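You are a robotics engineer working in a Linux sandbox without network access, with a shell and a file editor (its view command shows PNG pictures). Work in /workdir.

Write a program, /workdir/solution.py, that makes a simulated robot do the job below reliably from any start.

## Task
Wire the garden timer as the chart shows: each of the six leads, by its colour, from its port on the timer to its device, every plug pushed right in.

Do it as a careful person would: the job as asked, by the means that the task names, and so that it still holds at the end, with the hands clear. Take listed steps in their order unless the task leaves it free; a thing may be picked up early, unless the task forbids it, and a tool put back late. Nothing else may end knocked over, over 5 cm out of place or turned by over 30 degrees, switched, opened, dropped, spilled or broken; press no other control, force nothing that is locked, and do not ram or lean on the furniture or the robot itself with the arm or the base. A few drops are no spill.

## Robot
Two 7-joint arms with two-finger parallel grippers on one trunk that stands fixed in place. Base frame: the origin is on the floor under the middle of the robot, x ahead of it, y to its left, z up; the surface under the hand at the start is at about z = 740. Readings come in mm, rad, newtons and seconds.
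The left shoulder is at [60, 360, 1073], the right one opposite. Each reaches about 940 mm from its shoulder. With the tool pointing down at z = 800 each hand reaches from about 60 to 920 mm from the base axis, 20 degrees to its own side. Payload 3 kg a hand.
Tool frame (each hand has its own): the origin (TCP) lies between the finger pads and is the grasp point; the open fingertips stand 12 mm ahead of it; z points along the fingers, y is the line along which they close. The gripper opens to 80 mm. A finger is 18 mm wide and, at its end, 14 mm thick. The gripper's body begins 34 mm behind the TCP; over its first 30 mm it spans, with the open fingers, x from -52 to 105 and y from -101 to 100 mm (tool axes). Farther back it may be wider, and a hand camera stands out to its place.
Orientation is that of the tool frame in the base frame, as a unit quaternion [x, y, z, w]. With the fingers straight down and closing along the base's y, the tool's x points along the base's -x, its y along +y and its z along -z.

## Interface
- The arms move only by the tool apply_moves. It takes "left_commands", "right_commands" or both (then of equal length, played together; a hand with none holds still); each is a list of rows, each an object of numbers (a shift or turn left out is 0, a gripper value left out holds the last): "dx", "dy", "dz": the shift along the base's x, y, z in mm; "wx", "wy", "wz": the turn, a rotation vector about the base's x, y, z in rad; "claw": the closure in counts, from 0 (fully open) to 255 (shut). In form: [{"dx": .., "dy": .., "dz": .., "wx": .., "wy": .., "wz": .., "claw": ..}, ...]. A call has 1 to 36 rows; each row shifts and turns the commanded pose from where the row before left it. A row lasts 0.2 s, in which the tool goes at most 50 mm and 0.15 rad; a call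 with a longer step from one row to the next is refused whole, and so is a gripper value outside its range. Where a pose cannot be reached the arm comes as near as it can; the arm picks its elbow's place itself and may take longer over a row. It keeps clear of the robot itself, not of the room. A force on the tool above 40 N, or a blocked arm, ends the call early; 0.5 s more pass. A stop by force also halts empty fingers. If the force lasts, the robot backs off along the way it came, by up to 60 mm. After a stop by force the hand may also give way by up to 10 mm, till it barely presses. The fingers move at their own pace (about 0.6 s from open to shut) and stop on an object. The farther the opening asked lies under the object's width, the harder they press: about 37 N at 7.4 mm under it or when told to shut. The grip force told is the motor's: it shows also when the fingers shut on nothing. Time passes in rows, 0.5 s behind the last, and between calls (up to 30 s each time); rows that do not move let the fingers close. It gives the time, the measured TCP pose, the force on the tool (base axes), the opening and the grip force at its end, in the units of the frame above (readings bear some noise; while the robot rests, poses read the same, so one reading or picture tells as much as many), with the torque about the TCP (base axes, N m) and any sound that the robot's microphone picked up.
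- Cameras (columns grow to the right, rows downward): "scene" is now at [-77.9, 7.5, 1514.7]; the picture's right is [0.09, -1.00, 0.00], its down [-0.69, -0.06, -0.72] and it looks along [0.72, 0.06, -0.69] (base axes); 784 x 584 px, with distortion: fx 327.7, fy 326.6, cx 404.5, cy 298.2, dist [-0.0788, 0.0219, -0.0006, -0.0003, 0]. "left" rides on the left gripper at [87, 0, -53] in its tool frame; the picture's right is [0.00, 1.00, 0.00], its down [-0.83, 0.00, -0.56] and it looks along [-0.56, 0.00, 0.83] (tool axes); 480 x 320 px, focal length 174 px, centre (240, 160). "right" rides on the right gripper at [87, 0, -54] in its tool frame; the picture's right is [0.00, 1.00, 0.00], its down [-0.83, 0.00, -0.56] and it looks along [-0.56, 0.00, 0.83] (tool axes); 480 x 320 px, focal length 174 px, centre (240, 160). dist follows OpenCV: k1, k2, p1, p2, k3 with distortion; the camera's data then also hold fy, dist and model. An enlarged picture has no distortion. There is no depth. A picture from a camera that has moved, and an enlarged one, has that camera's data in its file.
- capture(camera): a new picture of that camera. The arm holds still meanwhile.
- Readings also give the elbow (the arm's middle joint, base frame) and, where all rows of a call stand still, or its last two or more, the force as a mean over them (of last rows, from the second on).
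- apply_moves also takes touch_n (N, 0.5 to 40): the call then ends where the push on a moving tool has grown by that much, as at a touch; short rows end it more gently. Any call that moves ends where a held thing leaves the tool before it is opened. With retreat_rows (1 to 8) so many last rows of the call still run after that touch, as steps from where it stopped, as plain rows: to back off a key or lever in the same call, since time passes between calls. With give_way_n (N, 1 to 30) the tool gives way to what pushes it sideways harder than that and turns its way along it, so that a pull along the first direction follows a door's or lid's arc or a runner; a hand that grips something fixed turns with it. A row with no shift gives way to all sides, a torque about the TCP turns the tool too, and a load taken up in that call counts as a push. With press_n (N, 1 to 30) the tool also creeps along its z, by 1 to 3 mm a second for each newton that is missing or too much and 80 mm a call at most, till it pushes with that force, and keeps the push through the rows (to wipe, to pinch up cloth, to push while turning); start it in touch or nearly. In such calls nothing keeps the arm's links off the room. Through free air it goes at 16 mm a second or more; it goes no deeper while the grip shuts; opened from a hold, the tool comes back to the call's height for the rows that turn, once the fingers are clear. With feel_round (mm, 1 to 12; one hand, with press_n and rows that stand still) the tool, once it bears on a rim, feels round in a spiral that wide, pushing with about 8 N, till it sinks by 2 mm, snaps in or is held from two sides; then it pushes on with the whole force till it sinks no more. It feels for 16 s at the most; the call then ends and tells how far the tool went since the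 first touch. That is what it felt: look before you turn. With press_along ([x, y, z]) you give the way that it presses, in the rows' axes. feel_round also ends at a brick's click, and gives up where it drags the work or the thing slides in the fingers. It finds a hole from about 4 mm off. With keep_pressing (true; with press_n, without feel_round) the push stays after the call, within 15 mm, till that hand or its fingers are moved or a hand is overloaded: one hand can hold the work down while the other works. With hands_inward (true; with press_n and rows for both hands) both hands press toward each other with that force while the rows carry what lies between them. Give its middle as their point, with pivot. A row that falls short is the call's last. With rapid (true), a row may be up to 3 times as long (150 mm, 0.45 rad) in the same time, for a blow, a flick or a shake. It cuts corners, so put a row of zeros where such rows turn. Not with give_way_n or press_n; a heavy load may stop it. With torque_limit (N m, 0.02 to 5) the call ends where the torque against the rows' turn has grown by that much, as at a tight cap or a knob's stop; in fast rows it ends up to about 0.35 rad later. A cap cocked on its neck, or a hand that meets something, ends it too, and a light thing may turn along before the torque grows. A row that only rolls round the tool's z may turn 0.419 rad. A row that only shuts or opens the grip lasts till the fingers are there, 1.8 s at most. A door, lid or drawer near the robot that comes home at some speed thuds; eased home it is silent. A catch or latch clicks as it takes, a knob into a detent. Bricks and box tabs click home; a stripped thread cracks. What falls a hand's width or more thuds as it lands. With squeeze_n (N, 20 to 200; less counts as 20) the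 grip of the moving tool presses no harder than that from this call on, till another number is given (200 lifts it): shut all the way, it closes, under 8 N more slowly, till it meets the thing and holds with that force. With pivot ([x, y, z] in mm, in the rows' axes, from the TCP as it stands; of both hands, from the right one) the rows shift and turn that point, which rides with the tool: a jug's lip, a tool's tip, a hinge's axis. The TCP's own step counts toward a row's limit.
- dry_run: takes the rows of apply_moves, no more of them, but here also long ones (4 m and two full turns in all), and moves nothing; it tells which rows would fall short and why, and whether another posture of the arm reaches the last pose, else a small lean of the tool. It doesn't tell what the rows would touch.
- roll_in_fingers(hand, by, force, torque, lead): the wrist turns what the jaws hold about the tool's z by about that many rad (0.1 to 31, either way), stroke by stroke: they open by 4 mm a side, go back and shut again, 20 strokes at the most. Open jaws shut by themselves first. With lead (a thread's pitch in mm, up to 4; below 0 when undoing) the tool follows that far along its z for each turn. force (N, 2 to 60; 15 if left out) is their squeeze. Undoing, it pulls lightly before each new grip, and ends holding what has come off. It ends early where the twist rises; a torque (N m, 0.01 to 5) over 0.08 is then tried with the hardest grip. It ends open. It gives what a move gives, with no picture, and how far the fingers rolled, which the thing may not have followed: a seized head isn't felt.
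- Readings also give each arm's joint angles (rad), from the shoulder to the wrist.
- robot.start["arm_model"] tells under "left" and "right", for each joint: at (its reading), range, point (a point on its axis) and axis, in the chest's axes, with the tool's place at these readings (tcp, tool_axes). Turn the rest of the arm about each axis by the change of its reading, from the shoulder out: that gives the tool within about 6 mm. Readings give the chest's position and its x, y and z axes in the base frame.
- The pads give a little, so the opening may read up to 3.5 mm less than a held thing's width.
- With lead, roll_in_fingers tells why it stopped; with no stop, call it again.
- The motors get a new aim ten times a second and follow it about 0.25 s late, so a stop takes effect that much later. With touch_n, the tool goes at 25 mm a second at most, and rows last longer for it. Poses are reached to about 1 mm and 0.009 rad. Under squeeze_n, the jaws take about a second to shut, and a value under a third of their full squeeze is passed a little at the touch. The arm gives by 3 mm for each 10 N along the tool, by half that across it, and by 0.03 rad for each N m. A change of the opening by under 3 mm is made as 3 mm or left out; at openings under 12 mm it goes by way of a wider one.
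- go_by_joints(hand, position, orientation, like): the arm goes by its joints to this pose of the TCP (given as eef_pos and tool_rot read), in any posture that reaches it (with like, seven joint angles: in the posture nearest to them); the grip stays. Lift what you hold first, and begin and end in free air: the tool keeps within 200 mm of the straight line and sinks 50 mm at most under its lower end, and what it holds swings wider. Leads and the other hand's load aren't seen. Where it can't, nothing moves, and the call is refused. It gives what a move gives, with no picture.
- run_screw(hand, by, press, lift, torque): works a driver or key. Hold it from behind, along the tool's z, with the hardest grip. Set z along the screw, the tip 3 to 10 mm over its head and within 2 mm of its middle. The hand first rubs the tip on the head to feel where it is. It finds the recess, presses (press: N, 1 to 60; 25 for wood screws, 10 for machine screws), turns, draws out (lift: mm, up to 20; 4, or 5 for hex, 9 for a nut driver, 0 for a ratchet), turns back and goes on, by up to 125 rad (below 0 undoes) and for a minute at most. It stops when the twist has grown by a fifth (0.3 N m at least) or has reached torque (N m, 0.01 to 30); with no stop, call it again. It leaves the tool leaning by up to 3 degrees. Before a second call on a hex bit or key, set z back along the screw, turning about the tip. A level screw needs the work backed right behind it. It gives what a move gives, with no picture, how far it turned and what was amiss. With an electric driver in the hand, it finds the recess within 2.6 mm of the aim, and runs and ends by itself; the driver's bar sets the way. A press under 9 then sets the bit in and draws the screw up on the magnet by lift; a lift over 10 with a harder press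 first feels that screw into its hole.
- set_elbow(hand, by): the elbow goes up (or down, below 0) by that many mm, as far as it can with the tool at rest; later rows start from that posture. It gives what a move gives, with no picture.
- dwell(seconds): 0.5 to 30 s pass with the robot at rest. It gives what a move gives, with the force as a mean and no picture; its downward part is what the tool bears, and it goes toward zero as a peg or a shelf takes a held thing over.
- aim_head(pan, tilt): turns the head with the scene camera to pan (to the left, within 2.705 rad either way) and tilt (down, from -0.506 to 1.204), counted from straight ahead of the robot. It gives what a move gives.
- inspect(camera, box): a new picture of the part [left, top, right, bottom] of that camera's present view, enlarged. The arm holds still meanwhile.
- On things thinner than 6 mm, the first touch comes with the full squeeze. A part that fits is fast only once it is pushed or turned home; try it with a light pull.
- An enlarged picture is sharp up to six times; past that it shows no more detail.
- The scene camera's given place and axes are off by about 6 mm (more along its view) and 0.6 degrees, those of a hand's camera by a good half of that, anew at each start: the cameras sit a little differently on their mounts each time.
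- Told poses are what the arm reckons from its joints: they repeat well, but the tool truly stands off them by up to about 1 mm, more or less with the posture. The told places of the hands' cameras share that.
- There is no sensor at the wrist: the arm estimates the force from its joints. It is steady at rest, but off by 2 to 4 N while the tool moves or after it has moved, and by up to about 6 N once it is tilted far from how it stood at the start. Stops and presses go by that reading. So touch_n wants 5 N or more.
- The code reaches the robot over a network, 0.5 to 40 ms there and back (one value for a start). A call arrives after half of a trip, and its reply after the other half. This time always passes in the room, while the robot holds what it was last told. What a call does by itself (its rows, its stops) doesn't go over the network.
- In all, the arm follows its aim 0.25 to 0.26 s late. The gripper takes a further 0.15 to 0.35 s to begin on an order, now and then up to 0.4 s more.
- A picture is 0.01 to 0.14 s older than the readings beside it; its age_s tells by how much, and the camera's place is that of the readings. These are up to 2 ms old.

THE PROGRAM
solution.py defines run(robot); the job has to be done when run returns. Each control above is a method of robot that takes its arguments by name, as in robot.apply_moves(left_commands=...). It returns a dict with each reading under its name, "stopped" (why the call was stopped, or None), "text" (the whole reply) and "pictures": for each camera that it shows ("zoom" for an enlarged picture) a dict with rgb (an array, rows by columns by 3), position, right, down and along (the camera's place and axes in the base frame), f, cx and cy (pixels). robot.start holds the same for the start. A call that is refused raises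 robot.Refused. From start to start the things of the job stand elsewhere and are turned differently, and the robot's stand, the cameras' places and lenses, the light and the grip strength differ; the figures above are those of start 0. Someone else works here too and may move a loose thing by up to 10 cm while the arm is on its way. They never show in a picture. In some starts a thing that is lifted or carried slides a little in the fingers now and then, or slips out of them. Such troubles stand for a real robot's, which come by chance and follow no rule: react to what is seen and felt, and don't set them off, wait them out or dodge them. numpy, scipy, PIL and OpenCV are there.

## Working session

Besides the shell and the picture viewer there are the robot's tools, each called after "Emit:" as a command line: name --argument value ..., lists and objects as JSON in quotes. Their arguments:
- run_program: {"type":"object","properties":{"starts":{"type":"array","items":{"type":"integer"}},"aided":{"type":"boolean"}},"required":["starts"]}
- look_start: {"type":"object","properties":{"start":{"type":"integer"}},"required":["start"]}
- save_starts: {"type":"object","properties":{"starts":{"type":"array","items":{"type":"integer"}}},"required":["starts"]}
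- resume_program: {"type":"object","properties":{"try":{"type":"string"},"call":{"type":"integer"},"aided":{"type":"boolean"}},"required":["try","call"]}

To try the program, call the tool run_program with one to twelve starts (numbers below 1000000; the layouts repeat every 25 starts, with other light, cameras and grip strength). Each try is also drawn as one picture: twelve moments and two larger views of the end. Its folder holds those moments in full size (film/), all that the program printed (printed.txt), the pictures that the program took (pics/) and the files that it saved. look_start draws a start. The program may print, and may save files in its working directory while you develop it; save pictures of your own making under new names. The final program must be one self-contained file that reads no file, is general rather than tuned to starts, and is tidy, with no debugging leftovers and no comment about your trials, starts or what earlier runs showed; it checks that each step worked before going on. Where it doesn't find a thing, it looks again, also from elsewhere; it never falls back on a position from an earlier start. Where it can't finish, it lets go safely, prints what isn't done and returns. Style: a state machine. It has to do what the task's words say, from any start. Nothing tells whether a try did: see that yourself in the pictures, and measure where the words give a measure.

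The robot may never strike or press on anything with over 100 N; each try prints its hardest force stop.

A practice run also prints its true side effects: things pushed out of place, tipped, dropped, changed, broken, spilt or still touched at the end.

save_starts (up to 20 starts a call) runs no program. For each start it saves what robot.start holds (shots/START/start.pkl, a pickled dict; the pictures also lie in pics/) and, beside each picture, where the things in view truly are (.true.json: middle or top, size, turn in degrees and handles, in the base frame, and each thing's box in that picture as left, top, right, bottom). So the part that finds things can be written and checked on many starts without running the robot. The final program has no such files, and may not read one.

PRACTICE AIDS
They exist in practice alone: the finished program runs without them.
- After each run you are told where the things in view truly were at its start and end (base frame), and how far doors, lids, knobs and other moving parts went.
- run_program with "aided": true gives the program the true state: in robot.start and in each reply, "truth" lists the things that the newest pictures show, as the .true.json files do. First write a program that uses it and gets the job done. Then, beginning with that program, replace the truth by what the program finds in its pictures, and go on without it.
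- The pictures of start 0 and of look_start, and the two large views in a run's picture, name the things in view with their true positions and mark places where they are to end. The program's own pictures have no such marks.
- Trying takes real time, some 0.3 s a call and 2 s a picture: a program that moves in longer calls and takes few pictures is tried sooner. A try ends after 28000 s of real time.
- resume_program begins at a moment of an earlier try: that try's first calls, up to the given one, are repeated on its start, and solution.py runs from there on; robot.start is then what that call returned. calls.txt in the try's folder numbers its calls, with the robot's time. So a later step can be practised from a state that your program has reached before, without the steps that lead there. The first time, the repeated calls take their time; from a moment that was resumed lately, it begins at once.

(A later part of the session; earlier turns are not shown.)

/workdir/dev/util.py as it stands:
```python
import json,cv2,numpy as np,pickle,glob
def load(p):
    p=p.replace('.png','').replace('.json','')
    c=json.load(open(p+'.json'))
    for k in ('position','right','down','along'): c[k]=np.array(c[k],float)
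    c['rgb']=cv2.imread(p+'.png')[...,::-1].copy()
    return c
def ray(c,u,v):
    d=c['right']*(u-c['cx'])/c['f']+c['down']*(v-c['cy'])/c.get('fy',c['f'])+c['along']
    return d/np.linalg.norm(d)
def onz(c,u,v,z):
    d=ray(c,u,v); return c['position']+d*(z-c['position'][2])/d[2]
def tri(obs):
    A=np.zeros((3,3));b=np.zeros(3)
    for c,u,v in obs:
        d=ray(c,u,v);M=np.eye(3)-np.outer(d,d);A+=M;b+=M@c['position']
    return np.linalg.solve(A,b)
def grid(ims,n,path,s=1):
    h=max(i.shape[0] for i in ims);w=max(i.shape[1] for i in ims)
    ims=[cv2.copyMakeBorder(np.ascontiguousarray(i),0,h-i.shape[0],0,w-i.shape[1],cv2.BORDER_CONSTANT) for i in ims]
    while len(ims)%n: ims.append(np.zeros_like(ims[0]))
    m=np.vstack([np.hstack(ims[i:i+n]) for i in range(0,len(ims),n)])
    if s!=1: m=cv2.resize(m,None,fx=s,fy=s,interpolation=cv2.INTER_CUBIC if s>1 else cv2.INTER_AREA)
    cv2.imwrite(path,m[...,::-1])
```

View /workdir/dev/v/a.png

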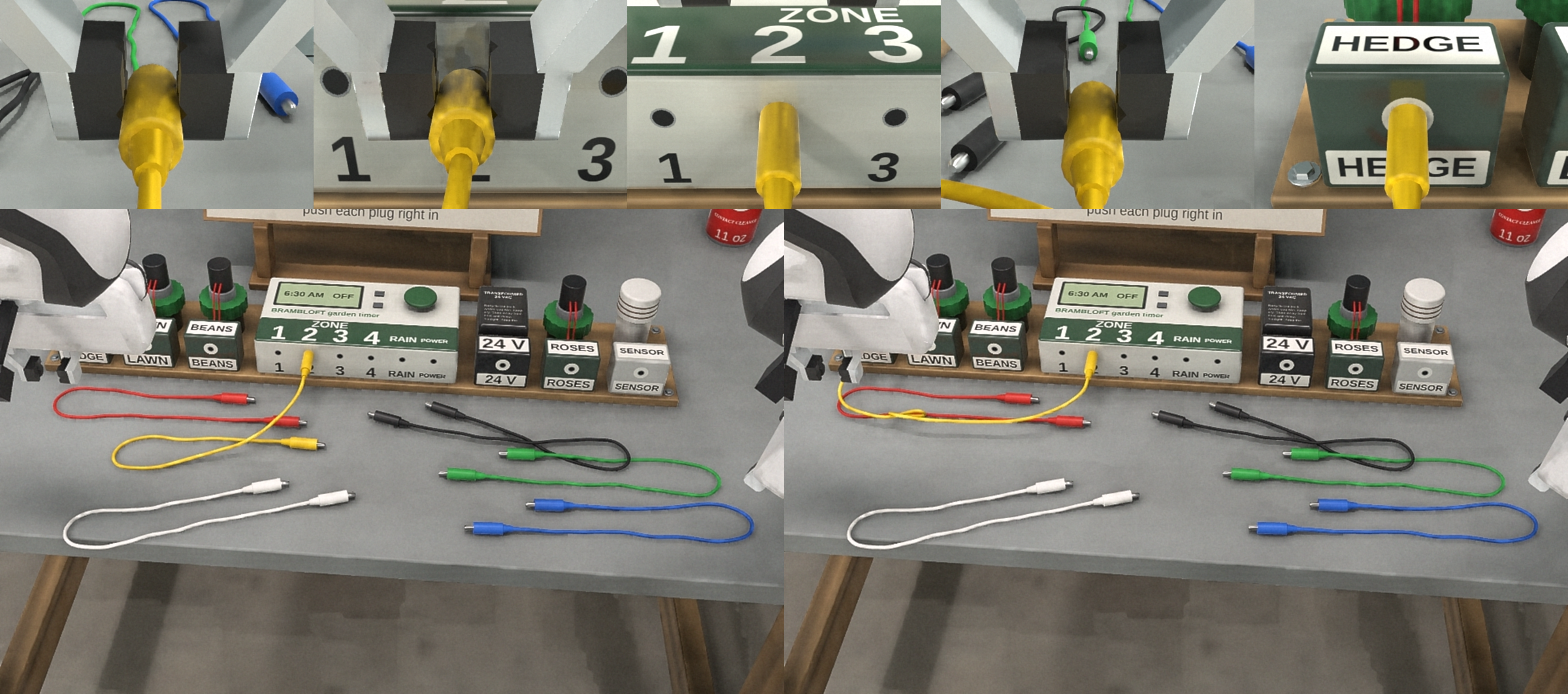

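```bash
cd /workdir; cat > dev/p1.py <<'E'
"""Wire the garden timer: plug both ends of the six leads into the sockets that the chart names.

All work is done in the board's frame: its origin lies on the table under the middle of the
timer's front, x points into the sockets, y runs along them to the left, z is up. Units: mm, degrees.
"""
import itertools
from collections import namedtuple

import cv2
import numpy as np
from scipy.optimize import least_squares, minimize
from scipy.spatial.transform import Rotation

# The board: each socket's place along its front, and the chart.
SOCKETS = {'HEDGE': 325, 'LAWN': 247, 'BEANS': 169, 'ZONE 1': 90, 'ZONE 2': 54, 'ZONE 3': 18,
           'ZONE 4': -18, 'RAIN': -54, 'POWER': -90, '24 V': -169, 'ROSES': -247, 'SENSOR': -325}
CHART = {'green': ('ZONE 1', 'LAWN'), 'yellow': ('ZONE 2', 'HEDGE'), 'red': ('ZONE 3', 'ROSES'),
         'blue': ('ZONE 4', 'BEANS'), 'white': ('RAIN', 'SENSOR'), 'black': ('POWER', '24 V')}
COLOURS = list(CHART)
SOCKET_Z = 48.0
HOLES = np.array([[0.0, y, SOCKET_Z] for y in SOCKETS.values()])

# A plug, measured along its axis from the middle of its body.
RADIUS, HALF_BODY, PIN_END, TAIL_END = 6.0, 15.5, 24.0, -26.0

# The robot.
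TABLE_Z = 740.0
SIDE = {'left': 1, 'right': -1}
SHOULDER = np.array([60.0, 360.0, 1073.0])
PARK = np.array([450.0, 470.0, 1000.0])
TOOL_DOWN = np.diag([-1.0, 1.0, -1.0])
ROW_MM, ROW_RAD, MAX_ROWS = 45.0, 0.14, 36


class Setback(Exception):
    """A step did not work; the text says what was seen or felt."""


# ---------------------------------------------------------------- geometry

def unit(v):
    return v / np.linalg.norm(v)


def wrap(angle):
    return (angle + 180.0) % 360.0 - 180.0


def direction(heading, pitch=0.0):
    heading, pitch = np.radians(heading), np.radians(pitch)
    return np.array([np.cos(heading) * np.cos(pitch), np.sin(heading) * np.cos(pitch), np.sin(pitch)])


def tool_axes(yaw, tilt=0.0, roll=0.0):
    """Fingers down and the camera behind; tilt points the fingers ahead, roll to the left."""
    return Rotation.from_euler('ZXY', [yaw, roll, -tilt], degrees=True).as_matrix() @ TOOL_DOWN


def pose(point, yaw=0.0, tilt=0.0, roll=0.0):
    return np.array([*point, yaw, tilt, roll], float)


def raised(target, by):
    return target + [0, 0, by, 0, 0, 0]


def box_corners(xs, ys, zs):
    return np.array(list(itertools.product(xs, ys, zs)), float)


def disc(radius):
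    return cv2.getStructuringElement(cv2.MORPH_ELLIPSE, (2 * radius + 1, 2 * radius + 1))


class Frame:
    """A frame that stands upright in the base frame."""

    def __init__(self, origin=(0.0, 0.0, TABLE_Z), yaw=0.0):
        self.origin, self.yaw = np.array(origin, float), yaw
        self.axes = Rotation.from_euler('z', yaw, degrees=True).as_matrix()

    def from_base(self, points):
        return (points - self.origin) @ self.axes

    def to_base(self, points):
        return points @ self.axes.T + self.origin


class View:
    """A picture with its camera's place in a frame; fix corrects the mount and the focal length."""

    def __init__(self, picture, frame, fix):
        told = np.column_stack([picture['right'], picture['down'], picture['along']])
        self.picture, self.rgb = picture, picture['rgb']
        self.position = frame.from_base(picture['position'] + told @ fix[:3])
        self.axes = frame.axes.T @ told @ Rotation.from_rotvec(fix[3:6]).as_matrix()
        self.f = picture['f'] * (1 + fix[6])
        self.centre = np.array([picture['cx'], picture['cy']]) - 0.5
        self.size = np.array(self.rgb.shape[1::-1])

    def depth(self, points):
        return (points - self.position) @ self.axes[:, 2]

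    def project(self, points):
        local = (points - self.position) @ self.axes
        return self.centre + self.f * local[..., :2] / np.maximum(local[..., 2:], 1.0)

    def sample(self, points, image=None):
        """The picture's values at a grid of points, and which of the points it shows."""
        uv = np.clip(self.project(points), -10, 5000).astype(np.float32)
        shown = np.all((uv >= 0) & (uv <= self.size - 1), axis=-1)
        image = self.rgb if image is None else image
        return cv2.remap(image, uv, None, cv2.INTER_LINEAR, borderMode=cv2.BORDER_REPLICATE), shown


def plane(xs, ys, zs):
    """A grid of points; one of the three coordinates is a single number."""
    return np.stack(np.meshgrid(xs, ys, zs, indexing='ij'), axis=-1).squeeze().astype(np.float32)


# ---------------------------------------------------------------- the robot

class Rig:
    """Moves, readings and pictures, all in the present frame."""

    def __init__(self, robot):
        self.robot, self.reading, self.frame = robot, robot.start, Frame()
        self.fix = {camera: np.zeros(7) for camera in ('scene', *SIDE)}
        self.yaw = dict.fromkeys(SIDE, 0.0)
        self.lens = dict(robot.start['pictures'])
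        self.mount = {}
        for hand in SIDE:
            view = self.view(hand, self.lens[hand])
            tcp, axes = self.tool(hand)
            self.mount[hand] = (view.position - tcp) @ axes, axes.T @ view.axes

    def tool(self, hand):
        axes = self.frame.axes.T @ Rotation.from_quat(self.reading[hand + '_tool_rot']).as_matrix()
        return self.frame.from_base(np.array(self.reading[hand + '_eef_pos'])), axes

    def pose(self, hand):
        tcp, axes = self.tool(hand)
        yaw, roll, lean = Rotation.from_matrix(axes @ TOOL_DOWN).as_euler('ZXY', degrees=True)
        return pose(tcp, self.yaw[hand] + wrap(yaw - self.yaw[hand]), -lean, roll)

    def force(self, hand):
        return np.array(self.reading[hand + '_contact_force']) @ self.frame.axes

    def gap(self, hand):
        return self.reading[hand + '_finger_gap']

    def shoulder(self, hand):
        return self.frame.from_base(SHOULDER * [1, SIDE[hand], 1])

    def parked(self, hand):
        return pose(self.frame.from_base(PARK * [1, SIDE[hand], 1]))

    def row(self, shift=(0, 0, 0), turn=(0, 0, 0)):
        values = np.concatenate([self.frame.axes @ shift, self.frame.axes @ turn])
        return dict(zip(('dx', 'dy', 'dz', 'wx', 'wy', 'wz'), map(float, values)))

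    def rows_through(self, hand, targets, step):
        rows, last = [], self.pose(hand)
        for target in targets:
            change = target - last
            count = max(np.linalg.norm(change[:3]) / step, np.radians(np.abs(change[3:]).sum()) / ROW_RAD)
            count = max(1, int(np.ceil(count)))
            for stage in np.linspace(last, target, count + 1)[1:]:
                turn = Rotation.from_matrix(tool_axes(*stage[3:]) @ tool_axes(*last[3:]).T).as_rotvec()
                rows.append(self.row(stage[:3] - last[:3], turn))
                last = stage
        return rows

    def play(self, rows, **options):
        """Plays the rows of one or both hands; tells why the arms stopped early, if they did."""
        length = max(map(len, rows.values()))
        rows = {hand: own + [self.row()] * (length - len(own)) for hand, own in rows.items()}
        for first in range(0, length, MAX_ROWS):
            part = {hand + '_commands': own[first:first + MAX_ROWS] for hand, own in rows.items()}
            self.reading = self.robot.apply_moves(**part, **options)
            for hand in rows:
                turned = sum(row['wz'] for row in part[hand + '_commands'])
                self.yaw[hand] += np.degrees(turned) / 2
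                self.yaw[hand] = self.pose(hand)[3]
            if self.reading['stopped']:
                break
        return self.reading['stopped']

    def move(self, hand, *targets, gap=None, step=ROW_MM, **options):
        """Takes one hand through the poses, with the fingers going to the gap if one is given."""
        rows = self.rows_through(hand, targets, step) + [self.row()]
        if gap is not None:
            rows[0]['claw'] = claw_for(gap)
        return self.play({hand: rows}, **options)

    def move_both(self, targets):
        return self.play({hand: self.rows_through(hand, way, ROW_MM) + [self.row()] for hand, way in targets.items()})

    def set_gap(self, hand, gap):
        self.play({hand: [dict(self.row(), claw=claw_for(gap))]})

    def view(self, camera, picture):
        return View(picture, self.frame, self.fix[camera])

    def aim_head(self, pan, tilt):
        self.reading = self.robot.aim_head(pan=float(pan), tilt=float(tilt))
        self.lens['scene'] = self.robot.capture(camera='scene')['pictures']['scene']

    def look(self, camera, points):
        """An enlarged picture of the part of the camera's view that holds these points."""
        lens = self.view(camera, self.lens[camera])
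        if camera in SIDE:
            tcp, axes = self.tool(camera)
            lens.position, lens.axes = tcp + axes @ self.mount[camera][0], axes @ self.mount[camera][1]
        rays = (lens.project(np.array(points, float)) - lens.centre) / lens.f
        k1, k2 = self.lens[camera].get('dist', (0, 0))[:2]
        spread = np.minimum((rays ** 2).sum(axis=1, keepdims=True), 2.0)
        uv = np.clip(lens.centre + lens.f * rays * (1 + k1 * spread + k2 * spread ** 2), 0, lens.size)
        size = lens.size * np.clip((np.ptp(uv, axis=0) / lens.size).max(), 1 / 6, 1)
        corner = np.clip((uv.min(axis=0) + uv.max(axis=0) - size) / 2, 0, lens.size - size)
        box = [int(round(v)) for v in (*corner, *(corner + size))]
        return self.view(camera, self.robot.inspect(camera=camera, box=box)['pictures']['zoom'])


def claw_for(gap):
    return int(round(255 * (1 - gap / 80.0)))


# ---------------------------------------------------------------- finding the board

def dark_dots(view, xs, ys):
    """Places at the sockets' height where the picture shows a small dark dot on a light ground."""
    grid = plane(xs, ys, SOCKET_Z)
    rgb, shown = view.sample(grid)
    grey = cv2.GaussianBlur(rgb.astype(np.float32).mean(axis=2), (0, 0), 1.0)
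    ring = np.zeros((15, 15), np.uint8)
    cv2.ellipse(ring, (7, 7), (6, 7), 0, 0, 360, 1)
    contrast = 1 - grey / (cv2.erode(grey, ring) + 1)
    peaks = (contrast > 0.3) & (contrast == cv2.dilate(contrast, disc(4))) & shown
    return grid[peaks][:, :2]


def match_board(dots):
    """The board's frame, from the row of dots that is spaced like its sockets; None if there is none."""
    best, best_count = None, 8
    span = SOCKETS['ZONE 1'] - SOCKETS['POWER']
    for left, right in itertools.permutations(dots, 2):
        along = (left - right) / span
        if abs(np.linalg.norm(along) - 1) < 0.04 and along[1] > 0.8:
            expected = (left + right) / 2 + HOLES[:, 1:2] * along
            count = (np.linalg.norm(expected[:, None] - dots, axis=2).min(axis=1) < 5).sum()
            if count > best_count:
                best_count = count
                best = Frame([*(left + right) / 2, TABLE_Z], np.degrees(np.arctan2(-along[0], along[1])))
    return best


def find_holes(view, doubt):
    """The pixels of the sockets that a view shows, each within doubt mm of where it is expected."""
    pitch, rim = 0.25, 24
    radii = np.hypot(*np.mgrid[-rim:rim + 1, -rim:rim + 1]) * pitch
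    dot, within = np.clip(radii - 2.7, 0, 1).astype(np.float32), (radii < 6).astype(np.float32)
    shifts = np.arange(-doubt, doubt + pitch / 2, pitch)
    offsets = np.arange(-doubt - rim * pitch, doubt + (rim + 0.5) * pitch, pitch)
    grey = view.rgb.astype(np.float32).mean(axis=2)
    likeness = {}
    for index, hole in enumerate(HOLES):
        patch, shown = view.sample(hole + plane(0, offsets, offsets), grey)
        if shown.mean() > 0.5 and view.f / view.depth(hole) > 1.0:
            match = np.nan_to_num(cv2.matchTemplate(patch, dot, cv2.TM_CCOEFF_NORMED, mask=within), posinf=0)
            whole = cv2.erode(shown.astype(np.uint8), np.ones(dot.shape, np.uint8))[rim:-rim, rim:-rim]
            likeness[index] = np.clip(match, 0, 1) * whole
    if not likeness:
        return []
    votes = sum(cv2.dilate(match, disc(10)) ** 6 for match in likeness.values())
    common = np.unravel_index(cv2.GaussianBlur(votes, (0, 0), 4).argmax(), votes.shape)
    near = np.hypot(shifts[:, None] - shifts[common[0]], shifts - shifts[common[1]]) < 5
    found = []
    for index, match in likeness.items():
        row, column = np.unravel_index((match * near).argmax(), match.shape)
        if match[row, column] > 0.88:
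            found.append((index, view.project(HOLES[index] + [0, shifts[row], shifts[column]])))
    return found


def adjust(rig, sightings):
    """Fits the board's place and all cameras' errors to the sightings; gives the typical miss in mm."""
    cameras = list(rig.fix)
    spread = np.concatenate([[6, 6, 12, .012, .012, .012, .01] if c == 'scene' else [4, 4, 6, .006, .006, .006, .01]
                             for c in cameras])

    def unpack(values):
        return Frame(values[:3], values[3]), dict(zip(cameras, (values[4:] * spread).reshape(-1, 7)))

    def misses(values):
        frame, fix = unpack(values)
        parts = []
        for camera, picture, found in sightings:
            view, holes = View(picture, frame, fix[camera]), HOLES[[index for index, _ in found]]
            parts.append(((view.project(holes) - [uv for _, uv in found]) * view.depth(holes)[:, None] / view.f).ravel())
        return np.concatenate(parts)

    first = np.concatenate([rig.frame.origin, [rig.frame.yaw], np.zeros(len(spread))])
    fit = least_squares(lambda v: np.concatenate([misses(v) / 0.5, v[4:]]), first, loss='soft_l1', x_scale='jac')
    rig.frame, rig.fix = unpack(fit.x)
    return np.median(np.abs(misses(fit.x)))
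E
cat > dev/e5.py <<'E'

import pickle,time
def run(robot):
    rig=Rig(robot); t0=time.time()
    for h in SIDE: rig.yaw[h]=0
    rig.move_both({h:[rig.parked(h)] for h in SIDE})
    views=[rig.look('scene',box_corners((650,950),(y-230,y+230),(SOCKET_Z,))) for y in (-330,0,330)]
    dots=np.vstack([dark_dots(v,np.arange(620,980.),np.arange(y-200,y+200.)) for v,y in zip(views,(-330,0,330))])
    rig.frame=match_board(dots); print(len(dots),rig.frame.origin,rig.frame.yaw)
    shots=[('scene',v.picture) for v in views]
    for yaw,tilt,dist,z in ((0,15,170,200),(30,20,110,110),(0,35,130,120),(-30,20,110,110),(0,0,75,125)):
        rig.move_both({h:[pose(np.array([0,200*s,z])-dist*direction(yaw),yaw,tilt)] for h,s in SIDE.items()})
        for h,s in SIDE.items():
            for a,b in ((0,190),(150,345)):
                shots.append((h,rig.look(h,box_corners((0,),(a*s,b*s),(25,70))).picture))
    for doubt in (18,5):
        S=[(c,p,find_holes(rig.view(c,p),doubt if c!='scene' else 10)) for c,p in shots]
        S=[s for s in S if s[2]]
        m=adjust(rig,S)
        print({c:sum(len(s[2]) for s in S if s[0]==c) for c in rig.fix},round(m,2),rig.frame.origin.round(1),round(rig.frame.yaw,2),time.time()-t0)
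    for c in rig.fix: print(c,(rig.fix[c]*[1,1,1,1000,1000,1000,100]).round(1))
    rig.move_both({h:[rig.parked(h)] for h in SIDE})
    tiles=[rig.look('scene',box_corners((-290,10),(y-170,y+170),(0,))) for y in (-310,0,310)]
    tops=[]
    for h,s in SIDE.items():
        for x in (-80,-180):
            c=np.array([x,100*s,6]); yaw=-90*s
            rig.move(h,pose(c+60*direction(yaw)+[0,0,150],yaw,-10),gap=24)
            tops.append((h,rig.pose(h),rig.gap(h),rig.look(h,c+box_corners((-70,70),(-70,70),(0,)))))
            rig.move(h,pose(c+[0,0,85],yaw,14))
            tops.append((h,rig.pose(h),rig.gap(h),rig.look(h,c+box_corners((-50,50),(-50,50),(0,)))))
        rig.move(h,rig.parked(h))
    pickle.dump(dict(frame=(rig.frame.origin,rig.frame.yaw),fix=rig.fix,tiles=[v.picture for v in tiles],tops=[(h,p,g,v.picture) for h,p,g,v in tops]),open('log.pkl','wb'))
E
cat dev/p1.py dev/e5.py > solution.py
```

```text
(no output)
```

Emit:
run_program --starts '[2]'

```text
start 2: the program ran to its end; ended at 43 s after 51 calls; force stops 0; side effects: none; picture: runs/009_start2/film.png
truly, at the start (base frame, mm): green lead middle [615.0, -331.0, 743.0]; green plug middle [641.0, -163.0, 746.0], turned -8.0 degrees; green plug middle [655.0, -239.0, 746.0], turned -8.0 degrees; yellow lead middle [593.0, 140.0, 742.0]; yellow plug middle [586.0, -28.0, 746.0], turned 175.0 degrees; yellow plug middle [616.0, 38.0, 746.0], turned 178.0 degrees; red lead middle [707.0, 185.0, 742.0]; red plug middle [724.0, 17.0, 746.0], turned -170.0 degrees; red plug middle [743.0, 89.0, 746.0], turned 18.0 degrees; blue lead middle [571.0, -354.0, 743.0]; blue plug middle [555.0, -189.0, 746.0], turned 3.0 degrees; blue plug middle [574.0, -250.0, 746.0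], turned 13.0 degrees; white lead middle [646.0, 196.0, 742.0]; white plug middle [665.0, 30.0, 746.0], turned 63.0 degrees; white plug middle [685.0, 100.0, 746.0], turned -176.0 degrees; black lead middle [733.0, -311.0, 742.0]
truly, at the end (base frame, mm): green lead middle [615.0, -331.0, 743.0]; green plug middle [641.0, -163.0, 746.0], turned -8.0 degrees; green plug middle [655.0, -239.0, 746.0], turned -8.0 degrees; yellow lead middle [593.0, 140.0, 742.0]; yellow plug middle [586.0, -28.0, 746.0], turned 175.0 degrees; yellow plug middle [616.0, 38.0, 746.0], turned 178.0 degrees; red lead middle [707.0, 185.0, 742.0]; red plug middle [724.0, 17.0, 746.0], turned -170.0 degrees; red plug middle [743.0, 89.0, 746.0], turned 18.0 degrees; blue lead middle [571.0, -354.0, 743.0]; blue plug middle [555.0, -189.0, 746.0], turned 3.0 degrees; blue plug middle [574.0, -250.0, 746.0], turned 13.0 degrees; white lead middle [646.0, 196.0, 742.0]; white plug middle [665.0, 30.0, 746.0], turned 63.0 degrees; white plug middle [685.0, 100.0, 746.0], turned -176.0 degrees; black lead middle [733.0, -311.0, 742.0]
44 [ 780.5 -102.   740. ] 0.3183066
{'scene': 17, 'left': 29, 'right': 29} 0.09 [777.2 -99.5 739.7] -0.01 15.280389547348022
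{'scene': 17, 'left': 30, 'right': 32} 0.08 [777.1 -99.7 739.6] -0.01 15.840724229812622
scene [ 0.7  0.4 -3.3 -2.  -2.6 -0.7 -0.2]
left [-2.   3.4  2.5 -2.5 -1.2  0.5  0.2]
right [-2.1  0.8  5.1 -4.4 -0.5 -0.7 -0. ]
```

Emit:
run_program --starts '[1,3,5,7,8,11]'

```text
start 1: the program ran to its end; ended at 43 s after 51 calls; force stops 0; side effects: none; picture: runs/010_start1/film.png
truly, at the start (base frame, mm): green lead middle [622.0, -255.0, 745.0]; green plug middle [606.0, -91.0, 746.0], turned 21.0 degrees; green plug middle [646.0, -153.0, 746.0], turned -175.0 degrees; yellow lead middle [623.0, 128.0, 745.0]; yellow plug middle [570.0, -33.0, 746.0], turned 166.0 degrees; yellow plug middle [616.0, 27.0, 746.0], turned 170.0 degrees; red lead middle [659.0, 115.0, 744.0]; red plug middle [720.0, -40.0, 746.0], turned -156.0 degrees; red plug middle [721.0, 29.0, 746.0], turned -159.0 degrees; blue lead middle [588.0, -344.0, 744.0]; blue plug middle [582.0, -178.0, 746.0], turned -9.0 degrees; blue plug middle [618.0, -241.0, 746.0], turned -3.0 degrees; white lead middle [660.0, 109.0, 744.0]; white plug middle [643.0, -58.0, 746.0], turned 6.0 degrees; white plug middle [676.0, 8.0, 746.0], turned -6.0 degrees; black lead middle [637.0, -341.0, 742.0]
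truly, at the end (base frame, mm): green lead middle [622.0, -255.0, 745.0]; green plug middle [606.0, -91.0, 746.0], turned 21.0 degrees; green plug middle [646.0, -153.0, 746.0], turned -175.0 degrees; yellow lead middle [623.0, 128.0, 745.0]; yellow plug middle [570.0, -33.0, 746.0], turned 166.0 degrees; yellow plug middle [616.0, 27.0, 746.0], turned 170.0 degrees; red lead middle [659.0, 115.0, 744.0]; red plug middle [720.0, -40.0, 746.0], turned -156.0 degrees; red plug middle [721.0, 29.0, 746.0], turned -159.0 degrees; blue lead middle [588.0, -344.0, 744.0]; blue plug middle [582.0, -178.0, 746.0], turned -9.0 degrees; blue plug middle [618.0, -241.0, 746.0], turned -3.0 degrees; white lead middle [660.0, 109.0, 744.0]; white plug middle [643.0, -58.0, 746.0], turned 6.0 degrees; white plug middle [676.0, 8.0, 746.0], turned -6.0 degrees; black lead middle [637.0, -341.0, 742.0]
30 [ 781.5 -108.5  740. ] 0.31654805
{'scene': 18, 'left': 30, 'right': 28} 0.09 [ 776.9 -100.5  739.6] 0.02 16.96606707572937
{'scene': 18, 'left': 30, 'right': 32} 0.04 [ 776.9 -100.3  739.6] 0.03 17.68173575401306
scene [-0.1  0.5  0.6 -3.1 -7.1 -0.3  0.1]
left [-4.1  1.8  1.2  3.1  6.6  1.5  0.1]
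right [ 3.1  1.8  2.4  3.9 -3.8  1.1  0.3]

start 3: the program ran to its end; ended at 40 s after 51 calls; force stops 0; side effects: none; picture: runs/010_start3/film.png
truly, at the start (base frame, mm): green lead middle [709.0, -293.0, 742.0]; green plug middle [680.0, -128.0, 746.0], turned 175.0 degrees; green plug middle [719.0, -189.0, 746.0], turned -178.0 degrees; yellow lead middle [539.0, 286.0, 740.0]; yellow plug middle [593.0, 127.0, 746.0], turned -155.0 degrees; yellow plug middle [596.0, 200.0, 746.0], turned -155.0 degrees; red lead middle [667.0, 252.0, 744.0]; red plug middle [708.0, 97.0, 746.0], turned -171.0 degrees; red plug middle [728.0, 167.0, 746.0], turned 13.0 degrees; blue lead middle [556.0, -245.0, 742.0]; blue plug middle [608.0, -86.0, 746.0], turned -23.0 degrees; blue plug middle [613.0, -159.0, 746.0], turned -21.0 degrees; white lead middle [684.0, 270.0, 742.0]; white plug middle [651.0, 106.0, 746.0], turned 171.0 degrees; white plug middle [691.0, 167.0, 746.0], turned 145.0 degrees; black lead middle [682.0, -145.0, 743.0]
truly, at the end (base frame, mm): green lead middle [709.0, -293.0, 742.0]; green plug middle [680.0, -128.0, 746.0], turned 175.0 degrees; green plug middle [719.0, -189.0, 746.0], turned -178.0 degrees; yellow lead middle [539.0, 286.0, 740.0]; yellow plug middle [593.0, 127.0, 746.0], turned -155.0 degrees; yellow plug middle [596.0, 200.0, 746.0], turned -155.0 degrees; red lead middle [667.0, 252.0, 744.0]; red plug middle [708.0, 97.0, 746.0], turned -171.0 degrees; red plug middle [728.0, 167.0, 746.0], turned 13.0 degrees; blue lead middle [556.0, -245.0, 742.0]; blue plug middle [608.0, -86.0, 746.0], turned -23.0 degrees; blue plug middle [613.0, -159.0, 746.0], turned -21.0 degrees; white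 lead middle [684.0, 270.0, 742.0]; white plug middle [651.0, 106.0, 746.0], turned 171.0 degrees; white plug middle [691.0, 167.0, 746.0], turned 145.0 degrees; black lead middle [682.0, -145.0, 743.0]
33 [772.    3.5 740. ] -0.0
{'scene': 16, 'left': 31, 'right': 31} 0.08 [7.772e+02 3.000e-01 7.394e+02] 0.13 16.420727252960205
{'scene': 16, 'left': 31, 'right': 31} 0.05 [7.772e+02 2.000e-01 7.393e+02] 0.13 17.158782720565796
scene [ 1.3 -0.2 -7.   1.5  1.5 -1.6 -0.6]
left [2.1 3.1 3.5 2.  4.  5.3 0. ]
right [-2.9  1.9 10.4  0.5 -0.6  3.  -0.4]

start 5: the program ran to its end; ended at 42 s after 51 calls; force stops 0; side effects: none; picture: runs/010_start5/film.png
truly, at the start (base frame, mm): green lead middle [662.0, -256.0, 742.0]; green plug middle [652.0, -90.0, 746.0], turned 162.0 degrees; green plug middle [681.0, -152.0, 746.0], turned -2.0 degrees; yellow lead middle [581.0, 206.0, 742.0]; yellow plug middle [568.0, 38.0, 746.0], turned 172.0 degrees; yellow plug middle [601.0, 103.0, 746.0], turned 175.0 degrees; red lead middle [661.0, 183.0, 747.0]; red plug middle [728.0, 34.0, 746.0], turned -151.0 degrees; red plug middle [724.0, 107.0, 746.0], turned 32.0 degrees; blue lead middle [605.0, -330.0, 742.0]; blue plug middle [569.0, -163.0, 746.0], turned 17.0 degrees; blue plug middle [606.0, -233.0, 746.0], turned 16.0 degrees; white lead middle [682.0, 292.0, 742.0]; white plug middle [647.0, 128.0, 746.0], turned 173.0 degrees; white plug middle [688.0, 189.0, 746.0], turned 172.0 degrees; black lead middle [700.0, -168.0, 742.0]
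truly, at the end (base frame, mm): green lead middle [662.0, -256.0, 742.0]; green plug middle [652.0, -90.0, 746.0], turned 162.0 degrees; green plug middle [681.0, -152.0, 746.0], turned -2.0 degrees; yellow lead middle [581.0, 206.0, 742.0]; yellow plug middle [568.0, 38.0, 746.0], turned 172.0 degrees; yellow plug middle [601.0, 103.0, 746.0], turned 175.0 degrees; red lead middle [661.0, 183.0, 747.0]; red plug middle [728.0, 34.0, 746.0], turned -151.0 degrees; red plug middle [724.0, 107.0, 746.0], turned 32.0 degrees; blue lead middle [605.0, -330.0, 742.0]; blue plug middle [569.0, -163.0, 746.0], turned 17.0 degrees; blue plug middle [606.0, -233.0, 746.0], turned 16.0 degrees; white lead middle [682.0, 292.0, 742.0]; white plug middle [647.0, 128.0, 746.0], turned 173.0 degrees; white plug middle [688.0, 189.0, 746.0], turned 172.0 degrees; black lead middle [700.0, -168.0, 742.0]
32 [756.   -4.5 740. ] 1.2801394
{'scene': 16, 'left': 18, 'right': 19} 0.16 [ 7.764e+02 -5.000e-01  7.408e+02] -0.02 17.1519558429718
{'scene': 16, 'left': 32, 'right': 32} 0.15 [ 7.762e+02 -4.000e-01  7.389e+02] -0.02 19.02641987800598
scene [-3.  -1.8  4.5  9.8 -1.8 14.3  0.4]
left [ 4.9  1.2  4.9  8.2 -4.2 -7.5  0.3]
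right [ 3.5 -2.1 -4.5 -4.8 -4.4  3.4  0.7]

start 7: the program ran to its end; ended at 43 s after 51 calls; force stops 0; side effects: none; picture: runs/010_start7/film.png
truly, at the start (base frame, mm): green lead middle [652.0, -214.0, 742.0]; green plug middle [620.0, -49.0, 746.0], turned 177.0 degrees; green plug middle [660.0, -110.0, 746.0], turned -177.0 degrees; yellow lead middle [603.0, 282.0, 742.0]; yellow plug middle [575.0, 116.0, 746.0], turned 166.0 degrees; yellow plug middle [613.0, 178.0, 746.0], turned 176.0 degrees; red lead middle [697.0, 243.0, 743.0]; red plug middle [724.0, 87.0, 746.0], turned 26.0 degrees; red plug middle [742.0, 139.0, 746.0], turned -178.0 degrees; blue lead middle [572.0, -232.0, 742.0]; blue plug middle [574.0, -64.0, 746.0], turned 4.0 degrees; blue plug middle [600.0, -132.0, 746.0], turned 145.0 degrees; white lead middle [656.0, 192.0, 743.0]; white plug middle [653.0, 17.0, 746.0], turned -180.0 degrees; white plug middle [683.0, 101.0, 746.0], turned -179.0 degrees; black lead middle [710.0, -252.0, 742.0]
truly, at the end (base frame, mm): green lead middle [652.0, -214.0, 742.0]; green plug middle [620.0, -49.0, 746.0], turned 177.0 degrees; green plug middle [660.0, -110.0, 746.0], turned -177.0 degrees; yellow lead middle [603.0, 282.0, 742.0]; yellow plug middle [575.0, 116.0, 746.0], turned 166.0 degrees; yellow plug middle [613.0, 178.0, 746.0], turned 176.0 degrees; red lead middle [697.0, 243.0, 743.0]; red plug middle [724.0, 87.0, 746.0], turned 26.0 degrees; red plug middle [742.0, 139.0, 746.0], turned -178.0 degrees; blue lead middle [572.0, -232.0, 742.0]; blue plug middle [574.0, -64.0, 746.0], turned 4.0 degrees; blue plug middle [600.0, -132.0, 746.0], turned 145.0 degrees; white lead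 middle [656.0, 192.0, 743.0]; white plug middle [653.0, 17.0, 746.0], turned -180.0 degrees; white plug middle [683.0, 101.0, 746.0], turned -179.0 degrees; black lead middle [710.0, -252.0, 742.0]
26 [794.5   1.  740. ] -0.9548413
{'scene': 16, 'left': 7, 'right': 21} 0.06 [776.6   1.  739.2] 0.05 18.081290006637573
{'scene': 16, 'left': 31, 'right': 31} 0.05 [7.767e+02 5.000e-01 7.394e+02] 0.02 19.26511836051941
scene [ 0.3  1.8 -5.8 -9.6  0.8 -9.1 -0.4]
left [-1.6 -1.4  2.4 -3.2 -0.6  1.9  0.1]
right [ 0.7  0.3 -0.6  5.   0.8 -1.1  0.3]

start 8: the program ran to its end; ended at 42 s after 51 calls; force stops 0; side effects: none; picture: runs/010_start8/film.png
truly, at the start (base frame, mm): green lead middle [647.0, -284.0, 742.0]; green plug middle [644.0, -116.0, 746.0], turned 167.0 degrees; green plug middle [673.0, -183.0, 746.0], turned 173.0 degrees; yellow lead middle [521.0, 154.0, 732.0]; yellow plug middle [576.0, -4.0, 746.0], turned -154.0 degrees; yellow plug middle [577.0, 69.0, 746.0], turned -154.0 degrees; red lead middle [707.0, 234.0, 742.0]; red plug middle [707.0, 66.0, 746.0], turned -177.0 degrees; red plug middle [734.0, 134.0, 746.0], turned 11.0 degrees; blue lead middle [548.0, -356.0, 742.0]; blue plug middle [573.0, -190.0, 746.0], turned -13.0 degrees; blue plug middle [590.0, -261.0, 746.0], turned -13.0 degrees; white lead middle [652.0, 166.0, 742.0]; white plug middle [624.0, 0.0, 746.0], turned 165.0 degrees; white plug middle [662.0, 62.0, 746.0], turned 176.0 degrees; black lead middle [710.0, -173.0, 742.0]
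truly, at the end (base frame, mm): green lead middle [647.0, -284.0, 742.0]; green plug middle [644.0, -116.0, 746.0], turned 167.0 degrees; green plug middle [673.0, -183.0, 746.0], turned 173.0 degrees; yellow lead middle [521.0, 154.0, 732.0]; yellow plug middle [576.0, -4.0, 746.0], turned -154.0 degrees; yellow plug middle [577.0, 69.0, 746.0], turned -154.0 degrees; red lead middle [707.0, 234.0, 742.0]; red plug middle [707.0, 66.0, 746.0], turned -177.0 degrees; red plug middle [734.0, 134.0, 746.0], turned 11.0 degrees; blue lead middle [548.0, -356.0, 742.0]; blue plug middle [573.0, -190.0, 746.0], turned -13.0 degrees; blue plug middle [590.0, -261.0, 746.0], turned -13.0 degrees; white lead middle [652.0, 166.0, 742.0]; white plug middle [624.0, 0.0, 746.0], turned 165.0 degrees; white plug middle [662.0, 62.0, 746.0], turned 176.0 degrees; black lead middle [710.0, -173.0, 742.0]
41 [800. -53. 740.] -0.0
{'scene': 17, 'left': 3, 'right': 7} 0.05 [776.  -49.5 736. ] -0.02 17.985891103744507
{'scene': 17, 'left': 29, 'right': 30} 0.05 [776.  -49.6 737.6] -0.05 19.556828498840332
scene [  0.6   2.3  -5.4 -14.6  -0.3  -1.6  -0.4]
left [ 4.3  2.5 -1.1 -1.5  2.4  0.2  0.1]
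right [ 1.9 -0.  -5.4  0.9  0.1 -2.5  0.1]

start 11: the program ran to its end; ended at 43 s after 51 calls; force stops 0; side effects: none; picture: runs/010_start11/film.png
truly, at the start (base frame, mm): green lead middle [646.0, -384.0, 743.0]; green plug middle [636.0, -214.0, 746.0], turned 2.0 degrees; green plug middle [667.0, -286.0, 746.0], turned -5.0 degrees; yellow lead middle [524.0, 131.0, 733.0]; yellow plug middle [555.0, -33.0, 746.0], turned -165.0 degrees; yellow plug middle [570.0, 41.0, 746.0], turned -162.0 degrees; red lead middle [680.0, 25.0, 742.0]; red plug middle [625.0, -133.0, 746.0], turned 161.0 degrees; red plug middle [673.0, -78.0, 746.0], turned -12.0 degrees; blue lead middle [619.0, -400.0, 743.0]; blue plug middle [565.0, -237.0, 746.0], turned 19.0 degrees; blue plug middle [612.0, -302.0, 746.0], turned -163.0 degrees; white lead middle [578.0, 108.0, 742.0]; white plug middle [620.0, -54.0, 746.0], turned 29.0 degrees; white plug middle [630.0, 18.0, 746.0], turned -165.0 degrees; black lead middle [713.0, -330.0, 742.0]
truly, at the end (base frame, mm): green lead middle [646.0, -384.0, 743.0]; green plug middle [636.0, -214.0, 746.0], turned 2.0 degrees; green plug middle [667.0, -286.0, 746.0], turned -5.0 degrees; yellow lead middle [524.0, 131.0, 733.0]; yellow plug middle [555.0, -33.0, 746.0], turned -165.0 degrees; yellow plug middle [570.0, 41.0, 746.0], turned -162.0 degrees; red lead middle [680.0, 25.0, 742.0]; red plug middle [625.0, -133.0, 746.0], turned 161.0 degrees; red plug middle [673.0, -78.0, 746.0], turned -12.0 degrees; blue lead middle [619.0, -400.0, 743.0]; blue plug middle [565.0, -237.0, 746.0], turned 19.0 degrees; blue plug middle [612.0, -302.0, 746.0], turned -163.0 degrees; white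 lead middle [578.0, 108.0, 742.0]; white plug middle [620.0, -54.0, 746.0], turned 29.0 degrees; white plug middle [630.0, 18.0, 746.0], turned -165.0 degrees; black lead middle [713.0, -330.0, 742.0]
26 [773.5 -95.5 740. ] 0.31654805
{'scene': 17, 'left': 29, 'right': 32} 0.12 [ 776.9 -100.4  739.1] 0.2 17.413126468658447
{'scene': 17, 'left': 31, 'right': 32} 0.1 [ 776.8 -100.3  739. ] 0.18 19.26254653930664
scene [ 1.1 -0.6  5.1  1.8  2.9  1.2  0.4]
left [ 2.1 -3.7 -4.5 -3.  -2.1  2.4  0.1]
right [-0.1  0.5 -1.6 -3.5 -0.6 -0.  -0.1]
```

```bash
cd /workdir/dev; cat > t1.py <<'E'
from util import *
exec(open('p1.py').read())
import os,types
for run in ('010_start8','010_start5','010_start11','010_start1'):
    D=pickle.load(open(f'../runs/{run}/log.pkl','rb'))
    fs=sorted(glob.glob(f'../runs/{run}/pics/*zoom.png'))[:23]
    shots=[('scene' if i<3 else ('left','right')[((i-3)//2)%2],load(f)) for i,f in enumerate(fs)]
    rig=types.SimpleNamespace(frame=Frame(*D['frame']),fix=D['fix'])
    for k in range(2):
        S=[(c,p,find_holes(View(p,rig.frame,rig.fix[c]),5)) for c,p in shots]; S=[s for s in S if s[2]]
        print(run,adjust(rig,S).round(3),rig.frame.origin.round(2),rig.fix['left'][:3].round(1),rig.fix['right'][:3].round(1))
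ims=[]
for run in ('009_start2','010_start5','010_start8'):
    D=pickle.load(open(f'../runs/{run}/log.pkl','rb'))
    ims+= [cv2.resize(D['tiles'][1]['rgb'],(480,320),interpolation=cv2.INTER_AREA)]+[D['tops'][i][3]['rgb'][::-1,::-1] for i in (2,4,5)]
grid(ims,4,'v/a.png',.9)
E
python3 t1.py
```

```text
010_start8 0.03 [775.97 -49.69 737.65] [ 4.2  2.5 -1. ] [ 1.6  0.  -5.5]
010_start8 0.021 [776.01 -49.75 737.67] [ 4.1  2.5 -1. ] [ 1.8  0.  -5.4]
010_start5 0.146 [ 7.7631e+02 -3.3000e-01  7.3900e+02] [4.7 1.3 5. ] [ 3.6 -2.  -4.8]
010_start5 0.177 [ 7.7620e+02 -3.3000e-01  7.3901e+02] [4.7 1.3 5. ] [ 3.4 -2.1 -4.6]
010_start11 0.08 [ 776.87 -100.22  739.13] [ 2.4 -3.6 -4.5] [-0.   0.6 -1.8]
010_start11 0.07 [ 776.82 -100.31  739.08] [ 2.  -3.6 -4.2] [-0.1  0.5 -1.6]
010_start1 0.038 [ 776.91 -100.51  739.64] [-4.3  1.8  1.1] [2.9 2.  2.7]
010_start1 0.052 [ 776.94 -100.31  739.71] [-4.2  1.8  1.1] [3.  1.9 2.3]
```

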